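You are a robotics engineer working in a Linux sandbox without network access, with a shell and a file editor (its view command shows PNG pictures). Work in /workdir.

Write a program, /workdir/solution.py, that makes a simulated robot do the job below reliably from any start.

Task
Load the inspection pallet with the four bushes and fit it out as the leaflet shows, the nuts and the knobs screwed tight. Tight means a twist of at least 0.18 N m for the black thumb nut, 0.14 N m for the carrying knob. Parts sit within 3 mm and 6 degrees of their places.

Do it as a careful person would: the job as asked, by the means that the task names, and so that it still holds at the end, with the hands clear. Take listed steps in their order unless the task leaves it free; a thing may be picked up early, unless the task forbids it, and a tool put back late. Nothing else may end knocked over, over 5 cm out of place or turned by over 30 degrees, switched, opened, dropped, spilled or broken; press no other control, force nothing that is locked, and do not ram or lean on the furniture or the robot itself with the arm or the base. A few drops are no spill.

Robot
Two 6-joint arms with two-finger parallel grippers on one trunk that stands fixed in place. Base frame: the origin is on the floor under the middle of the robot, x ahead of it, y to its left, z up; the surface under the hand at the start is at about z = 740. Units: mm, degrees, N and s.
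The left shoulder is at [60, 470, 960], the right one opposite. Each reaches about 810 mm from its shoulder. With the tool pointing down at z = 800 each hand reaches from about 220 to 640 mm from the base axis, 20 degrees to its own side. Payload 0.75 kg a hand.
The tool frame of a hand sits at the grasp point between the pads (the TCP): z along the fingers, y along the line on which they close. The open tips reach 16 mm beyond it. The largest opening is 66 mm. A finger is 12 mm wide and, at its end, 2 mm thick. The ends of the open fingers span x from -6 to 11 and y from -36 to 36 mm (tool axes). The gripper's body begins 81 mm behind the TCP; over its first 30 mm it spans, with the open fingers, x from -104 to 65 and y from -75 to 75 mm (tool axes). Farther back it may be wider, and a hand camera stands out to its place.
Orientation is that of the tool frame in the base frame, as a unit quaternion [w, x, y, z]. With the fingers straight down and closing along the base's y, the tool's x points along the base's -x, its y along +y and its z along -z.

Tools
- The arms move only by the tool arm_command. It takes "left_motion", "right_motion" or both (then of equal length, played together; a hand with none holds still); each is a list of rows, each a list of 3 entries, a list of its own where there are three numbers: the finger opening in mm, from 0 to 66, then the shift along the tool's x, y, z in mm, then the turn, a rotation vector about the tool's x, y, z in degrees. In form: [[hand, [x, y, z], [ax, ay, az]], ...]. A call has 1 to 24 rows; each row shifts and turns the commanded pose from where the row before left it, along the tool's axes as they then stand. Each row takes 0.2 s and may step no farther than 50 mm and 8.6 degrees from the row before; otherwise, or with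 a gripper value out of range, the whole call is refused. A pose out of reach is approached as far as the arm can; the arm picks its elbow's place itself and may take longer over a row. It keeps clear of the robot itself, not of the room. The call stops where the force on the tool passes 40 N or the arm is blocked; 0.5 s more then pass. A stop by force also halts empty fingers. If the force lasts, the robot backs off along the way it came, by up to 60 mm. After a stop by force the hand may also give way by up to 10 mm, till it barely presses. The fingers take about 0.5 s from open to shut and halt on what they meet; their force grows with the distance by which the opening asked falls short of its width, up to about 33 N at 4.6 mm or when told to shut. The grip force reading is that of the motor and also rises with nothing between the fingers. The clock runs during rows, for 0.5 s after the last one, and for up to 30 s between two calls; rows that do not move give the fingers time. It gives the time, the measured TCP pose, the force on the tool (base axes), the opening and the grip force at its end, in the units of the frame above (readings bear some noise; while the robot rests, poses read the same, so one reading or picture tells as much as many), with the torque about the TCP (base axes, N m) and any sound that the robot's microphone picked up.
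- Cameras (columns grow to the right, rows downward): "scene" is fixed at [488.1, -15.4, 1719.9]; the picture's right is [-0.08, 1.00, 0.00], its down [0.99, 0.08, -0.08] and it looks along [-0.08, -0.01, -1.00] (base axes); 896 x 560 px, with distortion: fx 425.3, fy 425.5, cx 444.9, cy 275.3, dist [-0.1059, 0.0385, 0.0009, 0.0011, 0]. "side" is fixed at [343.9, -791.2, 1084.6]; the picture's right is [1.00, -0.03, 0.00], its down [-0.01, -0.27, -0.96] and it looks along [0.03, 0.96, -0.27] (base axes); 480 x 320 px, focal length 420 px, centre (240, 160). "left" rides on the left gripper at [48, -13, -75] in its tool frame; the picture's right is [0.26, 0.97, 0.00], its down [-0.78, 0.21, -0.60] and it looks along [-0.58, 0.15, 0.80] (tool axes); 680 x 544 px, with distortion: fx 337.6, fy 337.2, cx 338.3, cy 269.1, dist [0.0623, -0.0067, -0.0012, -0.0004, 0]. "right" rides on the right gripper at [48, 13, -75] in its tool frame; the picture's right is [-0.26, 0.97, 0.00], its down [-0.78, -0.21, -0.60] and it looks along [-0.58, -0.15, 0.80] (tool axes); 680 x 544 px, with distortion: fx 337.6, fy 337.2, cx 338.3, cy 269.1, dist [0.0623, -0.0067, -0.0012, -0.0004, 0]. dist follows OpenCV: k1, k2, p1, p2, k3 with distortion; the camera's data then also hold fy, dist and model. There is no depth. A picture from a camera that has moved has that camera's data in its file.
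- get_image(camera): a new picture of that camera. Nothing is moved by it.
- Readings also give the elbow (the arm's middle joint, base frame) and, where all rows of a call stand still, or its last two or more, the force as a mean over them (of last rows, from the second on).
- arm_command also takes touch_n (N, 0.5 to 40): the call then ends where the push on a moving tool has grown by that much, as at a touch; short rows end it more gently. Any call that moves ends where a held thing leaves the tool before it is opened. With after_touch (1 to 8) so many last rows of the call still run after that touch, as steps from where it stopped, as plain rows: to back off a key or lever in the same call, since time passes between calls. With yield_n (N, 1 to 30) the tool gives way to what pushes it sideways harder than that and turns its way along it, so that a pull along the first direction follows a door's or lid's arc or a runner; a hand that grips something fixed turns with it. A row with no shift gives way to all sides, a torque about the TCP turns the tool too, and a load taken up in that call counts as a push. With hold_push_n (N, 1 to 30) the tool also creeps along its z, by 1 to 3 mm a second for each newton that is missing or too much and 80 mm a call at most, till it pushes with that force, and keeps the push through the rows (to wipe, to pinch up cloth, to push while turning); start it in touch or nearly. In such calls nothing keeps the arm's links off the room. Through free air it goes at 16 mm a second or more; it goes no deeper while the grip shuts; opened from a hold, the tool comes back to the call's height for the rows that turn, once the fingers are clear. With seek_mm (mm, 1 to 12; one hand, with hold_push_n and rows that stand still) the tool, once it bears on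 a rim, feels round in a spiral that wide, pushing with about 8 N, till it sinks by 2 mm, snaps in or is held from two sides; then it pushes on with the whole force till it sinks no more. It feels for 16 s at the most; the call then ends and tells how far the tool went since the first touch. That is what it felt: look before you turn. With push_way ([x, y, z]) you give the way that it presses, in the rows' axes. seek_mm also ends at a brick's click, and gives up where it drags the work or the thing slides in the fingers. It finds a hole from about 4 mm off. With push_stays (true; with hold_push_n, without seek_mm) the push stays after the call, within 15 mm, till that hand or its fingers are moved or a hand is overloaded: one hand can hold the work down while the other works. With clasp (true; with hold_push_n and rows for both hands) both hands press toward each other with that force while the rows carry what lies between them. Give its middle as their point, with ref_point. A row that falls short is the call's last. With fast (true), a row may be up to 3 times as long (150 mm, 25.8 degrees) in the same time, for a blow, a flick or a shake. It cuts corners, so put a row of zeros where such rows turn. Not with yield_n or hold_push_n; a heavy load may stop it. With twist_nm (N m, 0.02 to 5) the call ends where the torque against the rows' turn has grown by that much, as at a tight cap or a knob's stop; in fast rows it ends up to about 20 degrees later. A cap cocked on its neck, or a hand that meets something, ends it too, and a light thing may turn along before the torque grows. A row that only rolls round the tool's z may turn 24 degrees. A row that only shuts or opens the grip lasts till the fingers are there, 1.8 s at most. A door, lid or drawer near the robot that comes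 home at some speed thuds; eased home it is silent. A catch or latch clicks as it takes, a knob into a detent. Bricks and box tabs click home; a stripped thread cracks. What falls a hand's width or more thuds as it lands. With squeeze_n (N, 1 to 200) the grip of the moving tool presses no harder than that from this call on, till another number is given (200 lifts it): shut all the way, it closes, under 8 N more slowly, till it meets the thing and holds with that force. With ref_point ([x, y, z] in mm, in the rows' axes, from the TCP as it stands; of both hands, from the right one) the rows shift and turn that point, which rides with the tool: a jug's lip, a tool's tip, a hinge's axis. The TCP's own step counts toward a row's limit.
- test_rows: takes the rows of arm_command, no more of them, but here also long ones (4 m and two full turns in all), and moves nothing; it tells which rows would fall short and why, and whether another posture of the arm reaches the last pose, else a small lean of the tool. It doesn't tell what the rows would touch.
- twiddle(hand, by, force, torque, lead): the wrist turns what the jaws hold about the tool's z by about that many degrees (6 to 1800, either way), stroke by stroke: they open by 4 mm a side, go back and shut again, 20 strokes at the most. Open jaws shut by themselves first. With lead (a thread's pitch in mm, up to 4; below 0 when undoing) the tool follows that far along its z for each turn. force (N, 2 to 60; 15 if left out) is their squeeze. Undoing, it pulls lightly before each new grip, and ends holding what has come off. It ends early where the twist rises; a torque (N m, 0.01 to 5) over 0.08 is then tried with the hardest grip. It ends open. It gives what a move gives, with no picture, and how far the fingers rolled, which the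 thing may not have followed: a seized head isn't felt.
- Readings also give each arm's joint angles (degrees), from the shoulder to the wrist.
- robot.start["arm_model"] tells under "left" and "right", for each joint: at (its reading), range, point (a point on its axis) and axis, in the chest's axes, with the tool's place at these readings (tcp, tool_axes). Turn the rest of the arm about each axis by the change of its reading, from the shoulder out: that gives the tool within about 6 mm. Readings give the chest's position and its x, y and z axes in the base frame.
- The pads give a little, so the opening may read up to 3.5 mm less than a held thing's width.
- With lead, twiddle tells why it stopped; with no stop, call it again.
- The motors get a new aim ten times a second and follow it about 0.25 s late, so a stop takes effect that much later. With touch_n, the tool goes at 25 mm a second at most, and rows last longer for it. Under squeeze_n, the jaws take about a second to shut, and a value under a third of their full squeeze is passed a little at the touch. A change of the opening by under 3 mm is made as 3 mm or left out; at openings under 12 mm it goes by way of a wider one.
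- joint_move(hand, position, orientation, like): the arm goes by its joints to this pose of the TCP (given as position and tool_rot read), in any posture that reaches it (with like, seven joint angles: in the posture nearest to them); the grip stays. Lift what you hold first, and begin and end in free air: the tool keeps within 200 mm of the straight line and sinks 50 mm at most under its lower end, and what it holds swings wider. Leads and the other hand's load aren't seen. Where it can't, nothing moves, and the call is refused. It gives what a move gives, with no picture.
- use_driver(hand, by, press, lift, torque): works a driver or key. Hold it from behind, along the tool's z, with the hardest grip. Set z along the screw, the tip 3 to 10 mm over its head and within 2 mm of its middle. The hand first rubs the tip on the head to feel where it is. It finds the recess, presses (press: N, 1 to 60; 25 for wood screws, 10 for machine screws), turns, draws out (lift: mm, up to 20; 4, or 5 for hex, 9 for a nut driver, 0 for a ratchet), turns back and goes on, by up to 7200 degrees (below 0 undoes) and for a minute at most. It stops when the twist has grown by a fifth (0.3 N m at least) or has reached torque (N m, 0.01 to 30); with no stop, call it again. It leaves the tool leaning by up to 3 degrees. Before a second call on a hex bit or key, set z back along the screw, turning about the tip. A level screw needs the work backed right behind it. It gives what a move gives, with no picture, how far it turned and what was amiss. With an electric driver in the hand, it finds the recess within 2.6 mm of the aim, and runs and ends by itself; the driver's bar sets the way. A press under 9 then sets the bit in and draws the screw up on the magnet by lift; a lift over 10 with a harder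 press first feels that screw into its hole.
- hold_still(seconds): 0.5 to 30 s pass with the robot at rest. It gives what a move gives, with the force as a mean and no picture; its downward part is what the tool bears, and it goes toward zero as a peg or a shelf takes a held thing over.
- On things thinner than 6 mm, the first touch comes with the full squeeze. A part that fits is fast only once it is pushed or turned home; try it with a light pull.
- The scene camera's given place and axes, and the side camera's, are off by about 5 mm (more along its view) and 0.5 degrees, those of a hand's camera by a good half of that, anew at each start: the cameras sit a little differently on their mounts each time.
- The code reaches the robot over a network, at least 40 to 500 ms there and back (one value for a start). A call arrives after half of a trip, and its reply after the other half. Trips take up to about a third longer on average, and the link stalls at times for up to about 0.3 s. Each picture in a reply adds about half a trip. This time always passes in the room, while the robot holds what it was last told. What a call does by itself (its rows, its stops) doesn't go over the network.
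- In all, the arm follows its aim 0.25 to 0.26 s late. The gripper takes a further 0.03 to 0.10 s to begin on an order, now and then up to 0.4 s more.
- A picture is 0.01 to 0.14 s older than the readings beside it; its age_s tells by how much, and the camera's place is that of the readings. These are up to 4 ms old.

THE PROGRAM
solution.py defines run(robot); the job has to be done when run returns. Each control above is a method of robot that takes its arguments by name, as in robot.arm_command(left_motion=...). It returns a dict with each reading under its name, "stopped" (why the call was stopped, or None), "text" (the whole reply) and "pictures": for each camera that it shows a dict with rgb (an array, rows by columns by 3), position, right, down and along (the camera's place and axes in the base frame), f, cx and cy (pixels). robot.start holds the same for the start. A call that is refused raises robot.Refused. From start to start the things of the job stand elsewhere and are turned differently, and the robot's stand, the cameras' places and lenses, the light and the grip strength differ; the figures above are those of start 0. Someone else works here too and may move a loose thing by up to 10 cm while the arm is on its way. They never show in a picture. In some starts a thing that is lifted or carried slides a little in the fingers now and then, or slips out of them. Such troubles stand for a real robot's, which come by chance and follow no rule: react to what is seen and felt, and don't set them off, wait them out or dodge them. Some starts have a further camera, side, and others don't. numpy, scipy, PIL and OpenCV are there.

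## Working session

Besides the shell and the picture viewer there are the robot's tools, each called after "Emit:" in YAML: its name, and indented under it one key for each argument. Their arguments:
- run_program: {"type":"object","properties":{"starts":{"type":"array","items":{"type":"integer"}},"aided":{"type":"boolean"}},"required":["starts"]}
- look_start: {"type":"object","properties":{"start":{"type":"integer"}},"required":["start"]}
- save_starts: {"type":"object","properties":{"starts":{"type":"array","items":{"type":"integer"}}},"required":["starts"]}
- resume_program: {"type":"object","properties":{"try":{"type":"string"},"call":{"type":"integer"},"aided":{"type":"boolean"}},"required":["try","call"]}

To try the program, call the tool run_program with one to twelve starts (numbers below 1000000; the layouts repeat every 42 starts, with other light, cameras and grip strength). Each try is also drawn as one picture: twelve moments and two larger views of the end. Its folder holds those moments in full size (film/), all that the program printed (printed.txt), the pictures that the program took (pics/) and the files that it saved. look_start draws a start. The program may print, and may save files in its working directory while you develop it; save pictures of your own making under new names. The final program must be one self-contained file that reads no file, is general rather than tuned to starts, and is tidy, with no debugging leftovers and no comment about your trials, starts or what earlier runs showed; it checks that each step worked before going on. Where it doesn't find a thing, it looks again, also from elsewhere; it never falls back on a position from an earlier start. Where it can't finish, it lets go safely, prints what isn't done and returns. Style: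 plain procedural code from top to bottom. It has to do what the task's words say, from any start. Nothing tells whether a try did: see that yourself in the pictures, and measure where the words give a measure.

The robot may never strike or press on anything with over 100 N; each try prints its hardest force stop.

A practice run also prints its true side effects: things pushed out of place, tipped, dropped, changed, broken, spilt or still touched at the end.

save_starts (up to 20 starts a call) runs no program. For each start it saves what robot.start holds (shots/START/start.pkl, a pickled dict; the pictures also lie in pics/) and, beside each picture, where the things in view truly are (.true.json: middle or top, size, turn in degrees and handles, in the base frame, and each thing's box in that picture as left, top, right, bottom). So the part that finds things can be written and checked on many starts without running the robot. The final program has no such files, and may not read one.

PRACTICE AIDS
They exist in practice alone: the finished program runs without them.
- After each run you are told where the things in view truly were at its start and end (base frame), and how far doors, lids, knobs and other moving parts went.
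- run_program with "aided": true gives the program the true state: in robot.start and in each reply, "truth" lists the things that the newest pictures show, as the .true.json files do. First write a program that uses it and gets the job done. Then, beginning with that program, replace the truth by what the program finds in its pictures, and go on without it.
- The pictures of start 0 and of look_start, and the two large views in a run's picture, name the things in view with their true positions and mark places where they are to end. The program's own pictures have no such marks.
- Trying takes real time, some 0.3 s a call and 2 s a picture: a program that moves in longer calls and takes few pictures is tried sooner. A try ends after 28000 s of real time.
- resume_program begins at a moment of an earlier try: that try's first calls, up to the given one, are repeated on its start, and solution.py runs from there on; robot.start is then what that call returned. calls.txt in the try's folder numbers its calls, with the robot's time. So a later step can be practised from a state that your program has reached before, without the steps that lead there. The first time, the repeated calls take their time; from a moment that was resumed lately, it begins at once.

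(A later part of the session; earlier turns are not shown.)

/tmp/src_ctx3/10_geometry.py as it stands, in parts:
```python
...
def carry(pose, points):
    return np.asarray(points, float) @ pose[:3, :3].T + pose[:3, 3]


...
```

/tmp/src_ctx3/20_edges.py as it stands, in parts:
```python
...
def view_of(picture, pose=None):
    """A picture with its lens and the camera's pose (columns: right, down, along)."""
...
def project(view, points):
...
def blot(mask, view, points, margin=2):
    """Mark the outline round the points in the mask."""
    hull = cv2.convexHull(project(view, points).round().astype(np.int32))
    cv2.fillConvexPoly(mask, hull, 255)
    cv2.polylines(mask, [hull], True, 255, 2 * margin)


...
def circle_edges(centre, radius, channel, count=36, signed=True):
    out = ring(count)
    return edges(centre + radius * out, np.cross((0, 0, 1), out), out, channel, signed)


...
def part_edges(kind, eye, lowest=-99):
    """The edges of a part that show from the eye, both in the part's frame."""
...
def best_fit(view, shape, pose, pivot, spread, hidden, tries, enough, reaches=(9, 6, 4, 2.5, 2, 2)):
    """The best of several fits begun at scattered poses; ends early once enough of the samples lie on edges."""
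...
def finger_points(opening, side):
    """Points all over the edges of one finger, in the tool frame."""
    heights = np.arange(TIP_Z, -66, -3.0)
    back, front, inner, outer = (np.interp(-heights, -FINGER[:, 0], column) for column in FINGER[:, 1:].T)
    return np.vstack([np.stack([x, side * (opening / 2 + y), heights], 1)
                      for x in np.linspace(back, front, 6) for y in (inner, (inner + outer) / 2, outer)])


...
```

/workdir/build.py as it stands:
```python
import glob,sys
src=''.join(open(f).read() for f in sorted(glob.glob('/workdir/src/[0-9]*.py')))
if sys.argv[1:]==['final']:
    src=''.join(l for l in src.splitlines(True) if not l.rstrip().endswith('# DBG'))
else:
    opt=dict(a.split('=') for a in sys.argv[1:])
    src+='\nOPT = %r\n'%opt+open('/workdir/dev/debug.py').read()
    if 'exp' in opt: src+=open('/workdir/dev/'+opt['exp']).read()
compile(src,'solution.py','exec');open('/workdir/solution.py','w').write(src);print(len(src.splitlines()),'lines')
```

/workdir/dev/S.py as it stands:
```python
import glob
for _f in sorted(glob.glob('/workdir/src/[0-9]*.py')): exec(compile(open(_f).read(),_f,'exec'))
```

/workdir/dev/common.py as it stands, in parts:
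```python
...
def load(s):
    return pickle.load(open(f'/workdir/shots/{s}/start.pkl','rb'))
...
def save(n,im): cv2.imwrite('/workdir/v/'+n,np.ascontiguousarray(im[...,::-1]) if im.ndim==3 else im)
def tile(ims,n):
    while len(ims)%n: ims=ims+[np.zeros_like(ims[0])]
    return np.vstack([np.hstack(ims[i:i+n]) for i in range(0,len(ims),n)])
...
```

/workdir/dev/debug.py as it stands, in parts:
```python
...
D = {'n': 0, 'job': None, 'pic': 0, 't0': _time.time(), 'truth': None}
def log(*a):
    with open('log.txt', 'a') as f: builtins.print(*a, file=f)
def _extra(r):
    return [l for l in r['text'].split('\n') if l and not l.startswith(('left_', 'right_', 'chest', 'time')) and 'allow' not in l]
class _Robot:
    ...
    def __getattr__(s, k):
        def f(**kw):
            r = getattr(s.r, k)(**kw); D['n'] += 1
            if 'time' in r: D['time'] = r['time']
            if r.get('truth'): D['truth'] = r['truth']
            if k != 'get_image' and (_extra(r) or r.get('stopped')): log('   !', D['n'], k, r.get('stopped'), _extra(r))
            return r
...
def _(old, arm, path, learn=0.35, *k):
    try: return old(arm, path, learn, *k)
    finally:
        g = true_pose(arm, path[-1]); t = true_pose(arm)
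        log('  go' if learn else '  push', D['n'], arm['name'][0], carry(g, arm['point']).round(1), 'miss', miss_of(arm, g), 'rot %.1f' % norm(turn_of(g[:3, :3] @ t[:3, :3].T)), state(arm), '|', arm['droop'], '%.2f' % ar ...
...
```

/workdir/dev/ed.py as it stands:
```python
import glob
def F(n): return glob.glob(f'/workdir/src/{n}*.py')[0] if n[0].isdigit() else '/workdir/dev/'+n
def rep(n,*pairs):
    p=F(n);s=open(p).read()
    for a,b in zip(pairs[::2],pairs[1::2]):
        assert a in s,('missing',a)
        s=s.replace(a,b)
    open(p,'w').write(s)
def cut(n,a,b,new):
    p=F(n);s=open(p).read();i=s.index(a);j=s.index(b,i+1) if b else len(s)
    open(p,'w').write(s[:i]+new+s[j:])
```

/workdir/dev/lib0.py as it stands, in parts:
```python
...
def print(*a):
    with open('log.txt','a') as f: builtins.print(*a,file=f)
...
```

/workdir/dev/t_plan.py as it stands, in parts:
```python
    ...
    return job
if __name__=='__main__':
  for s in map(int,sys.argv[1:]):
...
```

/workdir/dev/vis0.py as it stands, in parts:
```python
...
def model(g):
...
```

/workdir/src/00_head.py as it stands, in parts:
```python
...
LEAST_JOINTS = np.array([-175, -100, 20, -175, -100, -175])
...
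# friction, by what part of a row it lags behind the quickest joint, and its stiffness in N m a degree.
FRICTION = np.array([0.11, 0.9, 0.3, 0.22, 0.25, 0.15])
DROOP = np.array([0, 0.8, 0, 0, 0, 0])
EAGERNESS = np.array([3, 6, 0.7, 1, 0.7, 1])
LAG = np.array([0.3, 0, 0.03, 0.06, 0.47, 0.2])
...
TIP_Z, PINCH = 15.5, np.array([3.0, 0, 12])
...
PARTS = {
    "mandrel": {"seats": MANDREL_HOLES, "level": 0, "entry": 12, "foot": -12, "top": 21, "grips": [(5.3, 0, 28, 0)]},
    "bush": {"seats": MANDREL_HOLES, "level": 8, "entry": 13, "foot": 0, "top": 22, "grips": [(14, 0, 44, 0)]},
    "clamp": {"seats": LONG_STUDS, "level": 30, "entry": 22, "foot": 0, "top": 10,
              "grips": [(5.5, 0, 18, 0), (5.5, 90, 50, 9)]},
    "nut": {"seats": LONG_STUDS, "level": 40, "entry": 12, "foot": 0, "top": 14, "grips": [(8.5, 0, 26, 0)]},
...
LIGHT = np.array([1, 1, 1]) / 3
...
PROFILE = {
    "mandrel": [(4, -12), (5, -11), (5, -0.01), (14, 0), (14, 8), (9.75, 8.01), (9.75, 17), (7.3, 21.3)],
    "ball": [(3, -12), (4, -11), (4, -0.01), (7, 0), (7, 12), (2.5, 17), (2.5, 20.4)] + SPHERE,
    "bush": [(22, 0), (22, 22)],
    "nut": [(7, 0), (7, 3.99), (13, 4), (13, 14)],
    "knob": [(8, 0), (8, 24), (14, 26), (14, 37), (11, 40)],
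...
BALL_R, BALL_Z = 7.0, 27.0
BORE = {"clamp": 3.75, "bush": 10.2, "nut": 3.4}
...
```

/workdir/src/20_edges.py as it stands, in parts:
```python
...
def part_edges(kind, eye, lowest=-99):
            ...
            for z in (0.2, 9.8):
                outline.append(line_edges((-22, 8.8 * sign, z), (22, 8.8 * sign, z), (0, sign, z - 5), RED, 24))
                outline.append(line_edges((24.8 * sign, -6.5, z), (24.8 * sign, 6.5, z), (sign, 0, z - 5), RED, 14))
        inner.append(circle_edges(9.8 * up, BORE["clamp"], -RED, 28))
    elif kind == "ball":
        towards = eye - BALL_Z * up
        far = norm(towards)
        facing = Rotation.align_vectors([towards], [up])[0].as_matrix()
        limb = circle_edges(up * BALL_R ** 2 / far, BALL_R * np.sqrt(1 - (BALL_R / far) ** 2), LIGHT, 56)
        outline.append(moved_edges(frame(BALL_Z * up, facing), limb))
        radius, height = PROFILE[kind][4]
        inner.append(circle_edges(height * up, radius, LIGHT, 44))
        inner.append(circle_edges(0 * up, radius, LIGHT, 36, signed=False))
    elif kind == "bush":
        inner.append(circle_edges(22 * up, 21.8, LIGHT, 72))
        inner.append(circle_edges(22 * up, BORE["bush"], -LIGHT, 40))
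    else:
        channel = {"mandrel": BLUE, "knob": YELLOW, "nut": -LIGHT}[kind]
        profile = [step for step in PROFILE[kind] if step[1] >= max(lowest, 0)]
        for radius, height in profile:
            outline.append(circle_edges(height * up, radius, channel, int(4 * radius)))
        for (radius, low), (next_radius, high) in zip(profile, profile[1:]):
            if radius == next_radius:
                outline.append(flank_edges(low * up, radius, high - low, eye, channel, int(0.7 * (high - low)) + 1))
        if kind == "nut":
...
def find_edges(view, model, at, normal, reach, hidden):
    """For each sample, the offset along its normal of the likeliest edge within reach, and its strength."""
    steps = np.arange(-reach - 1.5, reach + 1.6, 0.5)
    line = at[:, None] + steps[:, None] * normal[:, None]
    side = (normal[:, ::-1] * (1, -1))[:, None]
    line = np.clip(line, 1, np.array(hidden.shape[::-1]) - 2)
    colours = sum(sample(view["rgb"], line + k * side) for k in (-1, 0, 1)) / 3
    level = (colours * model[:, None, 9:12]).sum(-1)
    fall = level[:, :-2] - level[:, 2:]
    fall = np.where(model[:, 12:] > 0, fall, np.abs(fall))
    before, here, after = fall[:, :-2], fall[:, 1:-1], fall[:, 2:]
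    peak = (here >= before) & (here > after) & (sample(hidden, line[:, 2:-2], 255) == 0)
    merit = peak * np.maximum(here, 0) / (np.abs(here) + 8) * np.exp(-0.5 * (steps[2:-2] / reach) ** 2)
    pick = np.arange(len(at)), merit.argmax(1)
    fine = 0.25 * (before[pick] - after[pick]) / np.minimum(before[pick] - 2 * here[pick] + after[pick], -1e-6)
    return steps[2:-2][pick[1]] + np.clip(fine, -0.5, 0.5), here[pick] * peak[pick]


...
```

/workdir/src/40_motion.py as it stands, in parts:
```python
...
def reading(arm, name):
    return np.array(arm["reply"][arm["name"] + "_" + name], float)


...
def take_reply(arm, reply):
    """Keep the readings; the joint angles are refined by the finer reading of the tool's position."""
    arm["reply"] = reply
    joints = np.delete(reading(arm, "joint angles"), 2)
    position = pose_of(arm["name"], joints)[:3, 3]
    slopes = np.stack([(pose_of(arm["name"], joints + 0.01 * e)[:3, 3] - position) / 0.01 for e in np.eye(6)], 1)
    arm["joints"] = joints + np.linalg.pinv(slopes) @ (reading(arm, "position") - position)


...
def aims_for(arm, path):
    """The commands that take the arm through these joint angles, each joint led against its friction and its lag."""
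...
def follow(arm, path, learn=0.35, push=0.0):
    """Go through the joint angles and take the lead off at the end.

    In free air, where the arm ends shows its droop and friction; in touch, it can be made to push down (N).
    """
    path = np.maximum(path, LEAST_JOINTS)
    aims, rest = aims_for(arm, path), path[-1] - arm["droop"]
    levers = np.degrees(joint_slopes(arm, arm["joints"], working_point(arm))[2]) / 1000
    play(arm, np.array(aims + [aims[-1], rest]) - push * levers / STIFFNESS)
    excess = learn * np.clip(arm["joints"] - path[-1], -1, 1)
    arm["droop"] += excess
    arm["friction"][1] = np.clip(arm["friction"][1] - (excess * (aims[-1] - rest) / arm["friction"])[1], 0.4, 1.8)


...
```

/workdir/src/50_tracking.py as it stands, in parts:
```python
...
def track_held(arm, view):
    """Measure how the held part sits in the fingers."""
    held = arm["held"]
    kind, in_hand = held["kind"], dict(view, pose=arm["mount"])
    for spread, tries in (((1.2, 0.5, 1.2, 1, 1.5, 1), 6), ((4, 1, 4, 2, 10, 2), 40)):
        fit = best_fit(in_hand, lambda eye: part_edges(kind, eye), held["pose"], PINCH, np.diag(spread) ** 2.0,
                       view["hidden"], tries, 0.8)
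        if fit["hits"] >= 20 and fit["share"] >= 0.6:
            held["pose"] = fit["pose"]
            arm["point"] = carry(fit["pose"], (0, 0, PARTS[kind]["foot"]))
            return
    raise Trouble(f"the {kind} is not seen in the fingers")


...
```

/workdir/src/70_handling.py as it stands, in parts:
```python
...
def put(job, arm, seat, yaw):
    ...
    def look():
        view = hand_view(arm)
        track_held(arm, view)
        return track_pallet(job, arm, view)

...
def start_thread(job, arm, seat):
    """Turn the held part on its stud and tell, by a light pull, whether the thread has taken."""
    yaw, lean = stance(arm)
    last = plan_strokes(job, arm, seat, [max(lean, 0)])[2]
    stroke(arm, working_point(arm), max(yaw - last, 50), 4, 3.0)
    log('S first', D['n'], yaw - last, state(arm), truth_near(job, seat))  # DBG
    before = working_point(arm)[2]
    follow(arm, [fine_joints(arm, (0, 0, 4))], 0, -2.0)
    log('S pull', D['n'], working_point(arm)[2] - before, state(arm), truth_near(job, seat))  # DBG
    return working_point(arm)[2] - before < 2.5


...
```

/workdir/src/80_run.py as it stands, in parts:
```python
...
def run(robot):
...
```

View /workdir/v/m.png

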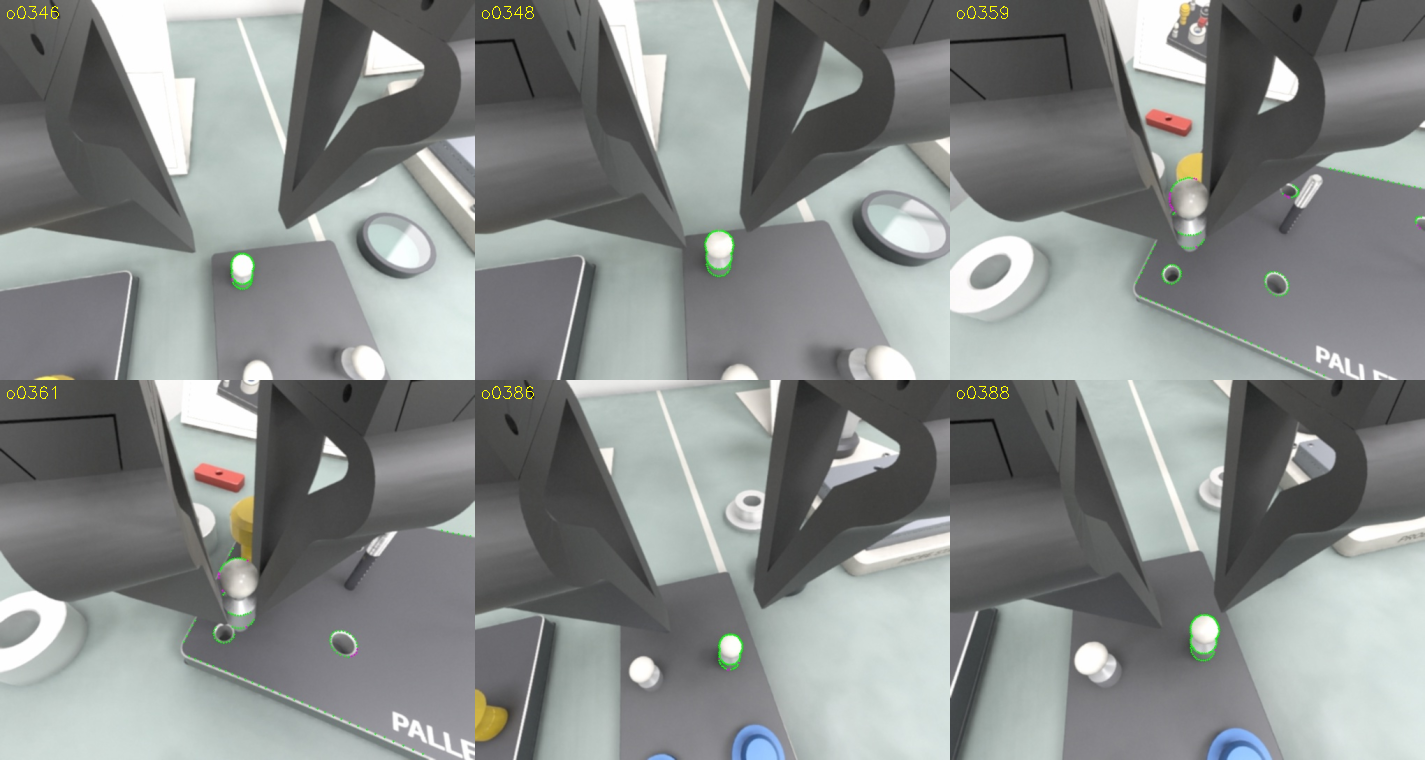

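```bash
cd /workdir; python3 - <<'E'
import sys; sys.path.insert(0,'/workdir/dev')
from ed import *
rep('40','''    joints = np.delete(reading(arm, "joint angles"), 2)
''','''    joints = np.delete(reading(arm, "joint angles"), 2)
    if arm["name"] == "left":
        joints *= (-1, 1, 1, -1, 1, -1)
''','''    arm["droop"] += excess
    arm["friction"][1] = np.clip(arm["friction"][1] - (excess * (aims[-1] - rest) / arm["friction"])[1], 0.4, 1.8)
''','''    arm["droop"] += excess
    arm["friction"] = np.clip(arm["friction"] - excess * (aims[-1] - rest) / arm["friction"], 0.05, 2)
''')
rep('00','[3, 6, 0.7, 1, 0.7, 1]','[6, 6, 2, 3, 2, 3]','[0.11, 0.9, 0.3, 0.22, 0.25, 0.15]','[0.25, 0.9, 0.3, 0.22, 0.25, 0.15]')
rep('20','''np.sqrt(1 - (BALL_R / far) ** 2), LIGHT, 56)''','''np.sqrt(1 - (BALL_R / far) ** 2), LIGHT, 56, lowest == 0)''',
'''radius, LIGHT, 44))''','''radius, LIGHT, 44, lowest == 0))''',
'''        inner.append(circle_edges(0 * up, radius, LIGHT, 36, signed=False))
''','''        inner.append(circle_edges(0 * up, radius, LIGHT, 36, signed=False))
        if lowest < 0:
            radius, height = PROFILE[kind][1]
            outline.append(circle_edges(height * up, radius, LIGHT, 28, signed=False))
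''')
rep('70','(0, 0, 4))], 0, -2.0)','(0, 0, 5))], 0)')
rep('debug.py',"    try: return old(arm, path, learn, *k)\n    finally:\n","""    b = arm['joints']; pa = np.maximum(path, LEAST_JOINTS); A = aims_for(arm, pa); d0 = arm['droop'].copy()
    try: return old(arm, path, learn, *k)
    finally:
        with open('moves.pkl', 'ab') as f: pickle.dump(dict(n=D['n'], hand=arm['name'], learn=learn, begin=b, path=pa[-4:], count=len(pa), aim=A[-1], rest=pa[-1] - d0, end=arm['joints'], F=reading(arm, 'ft_force'), T=reading(arm, 'wrist_torque')), f)
""",
"log('   !', D['n'], k, r.get('stopped'), _extra(r))","log('   !', D['n'], k, r.get('stopped'), _extra(r)); D['bad'] = D.get('bad', 0) + 1\n            if D.get('bad', 0) > 15: raise SystemError('bad')",
"        if c:\n","        if c and min(norm(e[0]) for e in c) < 40:\n")
E
cat > dev/t_fit.py <<'E'
"""refit saved views: t_fit.py who kind run..."""
import sys,pickle,glob,json,re; sys.path.insert(0,'/workdir/dev')
exec(open('/workdir/dev/S.py').read())
from common import tile,save
np.set_printoptions(suppress=True,precision=2,linewidth=200)
def recs(f):
    with open(f,'rb') as h:
        while True:
            try: yield pickle.load(h)
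            except EOFError: return
def pics(run):
    n=[int(l.split()[0]) for l in open(run+'/calls.txt') if 'get_image' in l]
    return n,sorted(glob.glob(run+'/pics/*.png'))
E
python3 - <<'E'
import sys; sys.path.insert(0,'/workdir/dev')
from t_fit import *
n,p=pics('/workdir/runs/020_start35');print(len(n),len(p),n[:5],[x[-16:] for x in p[:8]]); print(open(p[6][:-4]+'.json').read()[:600])
E
```

```text
60 64 [5, 8, 11, 15, 19] ['ics/000_left.png', 'cs/000_right.png', 'cs/000_scene.png', 'ics/000_side.png', 'cs/007_scene.png', 'ics/011_left.png', 'ics/015_left.png', 'ics/020_left.png']
{"position": [476.5, 63.2, 930.6], "right": [0.709, 0.3936, 0.5851], "down": [-0.3852, -0.4788, 0.7888], "along": [0.5907, -0.7847, -0.1879], "f": 337.6, "cx": 338.3, "cy": 269.1, "fy": 337.2, "dist": [0.0623, -0.0067, -0.0012, -0.0004, 0], "model": "radial", "age_s": 0.025}
```

```bash
cd /workdir; cat > dev/t_fit.py <<'E'
"""refit saved views: t_fit.py who kind run..."""
import sys,pickle,glob,json,re; sys.path.insert(0,'/workdir/dev')
exec(open('/workdir/dev/S.py').read())
from common import tile,save
np.set_printoptions(suppress=True,precision=2,linewidth=200)
def recs(f):
    with open(f,'rb') as h:
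        while True:
            try: yield pickle.load(h)
            except EOFError: return
def pics(run):
    n=[int(l.split()[0]) for l in open(run+'/calls.txt') if 'get_image' in l]
    p=sorted((f for f in glob.glob(run+'/pics/*.png') if '/000_' not in f),key=lambda f:int(f.split('/')[-1].split('_')[0]))
    return dict(zip(n,p))
def picture(f): return dict(json.load(open(f[:-4]+'.json')),rgb=cv2.imread(f)[...,::-1].copy())
def views(run,who,kind):
    run='/workdir/runs/'+run.split('/')[-1];P=pics(run);seen=set()
    for r in recs(run+'/fits.pkl'):
        if r['who']==who and kind in (r['kind'],'all') and r['n'] not in seen and r['n'] in P:
            seen.add(r['n']);v=view_of(picture(P[r['n']]),r['mount'])
            for side in (1,-1):
                pts=finger_points(r['opening'],side);blot(v['hidden'],v,pts[pts[:,2]>-31],3);blot(v['hidden'],v,pts[pts[:,2]<-28],3)
            v['pose']=r['cam'];yield r,v
def crop(v,fit,tag,half=70,z=2):
    c=project(v,fit['pose'][:3,3]+fit['pose'][:3,2]*12);M=np.array([[-z,0,z*(c[0]+half)],[0,-z,z*(c[1]+half)]])
    im=cv2.warpAffine((255*(v['rgb']/255)**.7).astype(np.uint8),M,(2*half*z,)*2,flags=cv2.INTER_CUBIC)
    if 'marks' in fit:
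        for p,h in zip(fit['marks'][2],fit['marks'][1]): q=(M@(*p,1)).round().astype(int).tolist();cv2.rectangle(im,q,(q[0]+1,q[1]+1),(0,255,0) if h else (255,0,255),-1)
    cv2.putText(im,tag,(3,14),0,.45,(255,255,0));return im
if __name__=='__main__':
    who,kind=sys.argv[1:3];ims=[]
    for run in sys.argv[3:]:
        run,*ns=run.split(':')
        for r,v in views(run,who,kind):
            if ns and str(r['n']) not in ns: continue
            if who=='track_held': fit=best_fit(v,lambda e:part_edges(kind,e),r['prior'],PINCH,np.diag((1.2,.5,1.2,1,1.5,1))**2.,v['hidden'],6,.8)
            else: fit=best_fit(v,lambda e:part_edges(kind,e,0),r['prior'],r['prior'][:3,3],np.diag((2,2,1.2,.4,.4,2))**2.,v['hidden'],10,.85)
            ims.append(crop(v,fit,'%s:%d %d %.2f'%(run[9:],r['n'],fit['hits'],fit['share'])))
    save('m.png',tile(ims[:15],5))
E
python3 dev/t_fit.py track_held ball 020_start35:359:361:377:400:411
```

```text
(no output)
```

View /workdir/v/m.png

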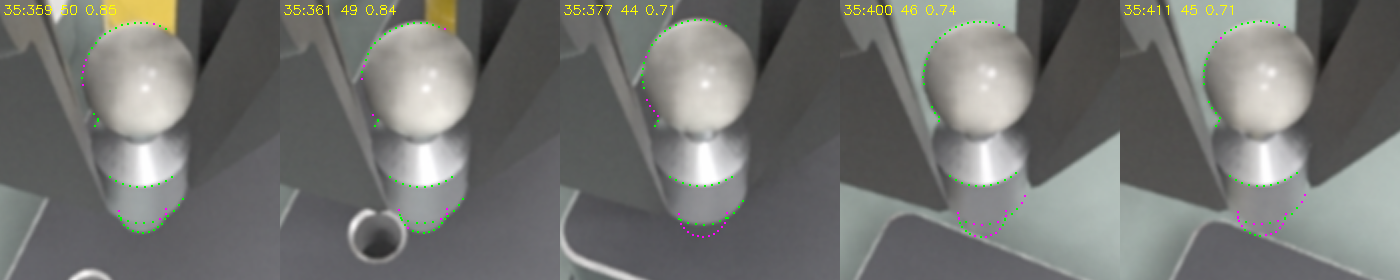

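```bash
cd /workdir; cat > /tmp/a.py <<'E'
import sys; sys.path.insert(0,'/workdir/dev')
from t_fit import *
ims=[]
for kind in PARTS:
    R=[]
    for run in ['010_start2','010_start25','010_start37','020_start35','020_start13']:
        for r,v in views(run,'track_held',kind):
            if run[:3]=='020' and r['hand']=='left': continue
            F=[best_fit(v,lambda e:part_edges(kind,e),r['pose'],PINCH,np.diag((1.2,.5,1.2,1,3,1))**2.,h,6,.8) for h in (v['hidden'],0*v['hidden'])]
            ft=(0,0,PARTS[kind]['foot'])
            R.append(np.r_[[f['hits'] for f in F],[f['share'] for f in F],carry(F[1]['pose'],ft)-carry(F[0]['pose'],ft),np.degrees(F[1]['pose'][:2,2]-F[0]['pose'][:2,2]),[np.sqrt(f['spread'][4,4]) for f in F]])
            if len(R) in (2,7): ims.append(crop(v,F[1],'%s %d %.2f'%(kind,F[1]['hits'],F[1]['share']),140,1))
    if R: print(kind,len(R),np.mean(R,0),'\n   sd',np.std(R,0))
save('m.png',tile(ims,6))
E
python3 /tmp/a.py
```

```text
mandrel 36 [ 86.   114.42   0.84   0.8    0.03   0.     0.14  -0.26  -0.1    0.41   0.39] 
   sd [6.72 5.71 0.05 0.04 0.03 0.03 0.15 0.23 0.12 0.04 0.03]
bush 24 [59.92 76.67  0.66  0.68 -0.34 -0.01  0.28  0.46 -0.06  0.48  0.38] 
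   sd [12.1  16.24  0.13  0.14  0.19  0.23  0.19  0.34  0.37  0.25  0.28]
clamp 12 [62.   84.58  0.81  0.81 -0.14 -0.05  0.32 -0.06 -0.23  0.7   0.68] 
   sd [2.65 6.95 0.04 0.07 0.12 0.2  0.26 0.31 0.18 0.11 0.21]
knob 11 [ 96.64 135.64   0.86   0.84  -0.01  -0.01   0.01   0.01  -0.03   0.17   0.17] 
   sd [3.28 2.84 0.03 0.02 0.02 0.01 0.05 0.01 0.02 0.01 0.01]
ball 10 [50.   84.6   0.79  0.79  0.02 -0.14 -0.15  0.06  0.27  0.46  0.34] 
   sd [2.72 4.74 0.05 0.05 0.22 0.26 0.58 0.5  0.36 0.1  0.06]
```

View /workdir/v/m.png

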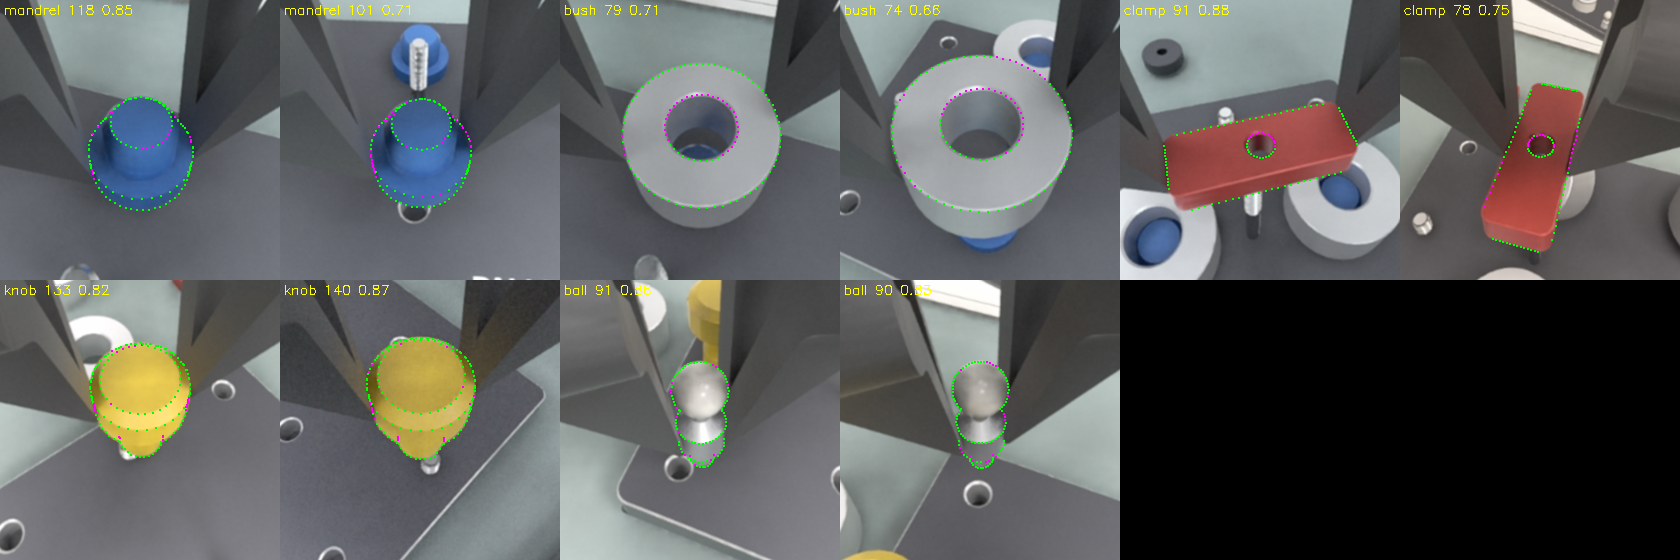

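```bash
cd /workdir; python3 - <<'E'
import sys; sys.path.insert(0,'/workdir/dev')
from ed import *
rep('20','''    level = (colours * model[:, None, 9:12]).sum(-1)
    fall = level[:, :-2] - level[:, 2:]
    fall = np.where(model[:, 12:] > 0, fall, np.abs(fall))
''','''    change = colours[:, :-2] - colours[:, 2:]
    fall = np.where(model[:, 12:] > 0, (change * model[:, None, 9:12]).sum(-1), np.sqrt((change ** 2).mean(-1)))
''','''        inner.append(circle_edges(22 * up, 21.8, LIGHT, 72))
        inner.append(circle_edges(22 * up, BORE["bush"], -LIGHT, 40))
''','''        inner.append(circle_edges(21.9 * up, 21.9, LIGHT, 72, signed=False))
        inner.append(circle_edges(22 * up, BORE["bush"], -LIGHT, 40))
        outline.append(circle_edges(0.1 * up, 21.9, LIGHT, 72, signed=False))
''')
rep('50','''    kind, in_hand = held["kind"], dict(view, pose=arm["mount"])
''','''    kind, in_hand = held["kind"], dict(view, pose=arm["mount"])
    hidden = view["hidden"] * (kind == "nut")
''','''                       view["hidden"], tries, 0.8)
        if fit["hits"] >= 20''','''                       hidden, tries, 0.8)
        if fit["hits"] >= 20''')
E
cat > /tmp/a.py <<'E'
import sys; sys.path.insert(0,'/workdir/dev')
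from t_fit import *
ims=[]
for kind,who in (('bush','track_held'),('bush','track_part'),('nut','track_held'),('nut','track_part')):
    R=[];I=[]
    for run in ['010_start2','010_start25','010_start37','011_start2']:
        for r,v in views(run,who,kind):
            if who=='track_held': f=best_fit(v,lambda e:part_edges(kind,e),r['prior'],PINCH,np.diag((1.2,.5,1.2,1,3,1))**2.,v['hidden']*(kind=='nut'),6,.8)
            else: f=best_fit(v,lambda e:part_edges(kind,e,0),r['pose'],r['pose'][:3,3],np.diag((2,2,1.2,.4,.4,2))**2.,v['hidden'],10,.85)
            R.append(np.r_[f['hits'],f['share'],f['pose'][:3,3]-r['pose'][:3,3],np.degrees(f['pose'][:2,2]-r['prior'][:2,2])])
            I.append((f['share'],crop(v,f,'%s %d %.2f'%(kind,f['hits'],f['share']),140,1)))
    ims+=[i[1] for i in sorted(I,key=lambda i:i[0])[:3]]
    if R: print(kind,len(R),np.mean(R,0),'\n   sd',np.std(R,0))
save('m.png',tile(ims,6))
E
python3 /tmp/a.py
```

```text
bush 24 [103.96   0.74  -0.5    0.     0.2    0.89  -0.15] 
   sd [17.5   0.12  1.    0.23  0.39  3.37  0.48]
bush 26 [112.5    0.8    0.22   0.18  -0.42  -0.11  -0.11] 
   sd [25.83  0.18  0.61  0.63  0.31  0.26  0.32]
```

View /workdir/v/m.png

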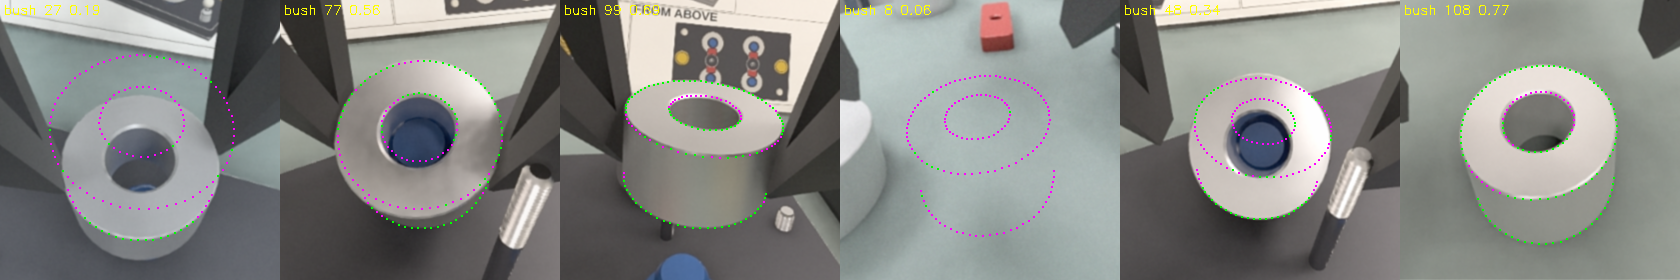

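```bash
cd /workdir; python3 build.py
```

```text
1354 lines
```

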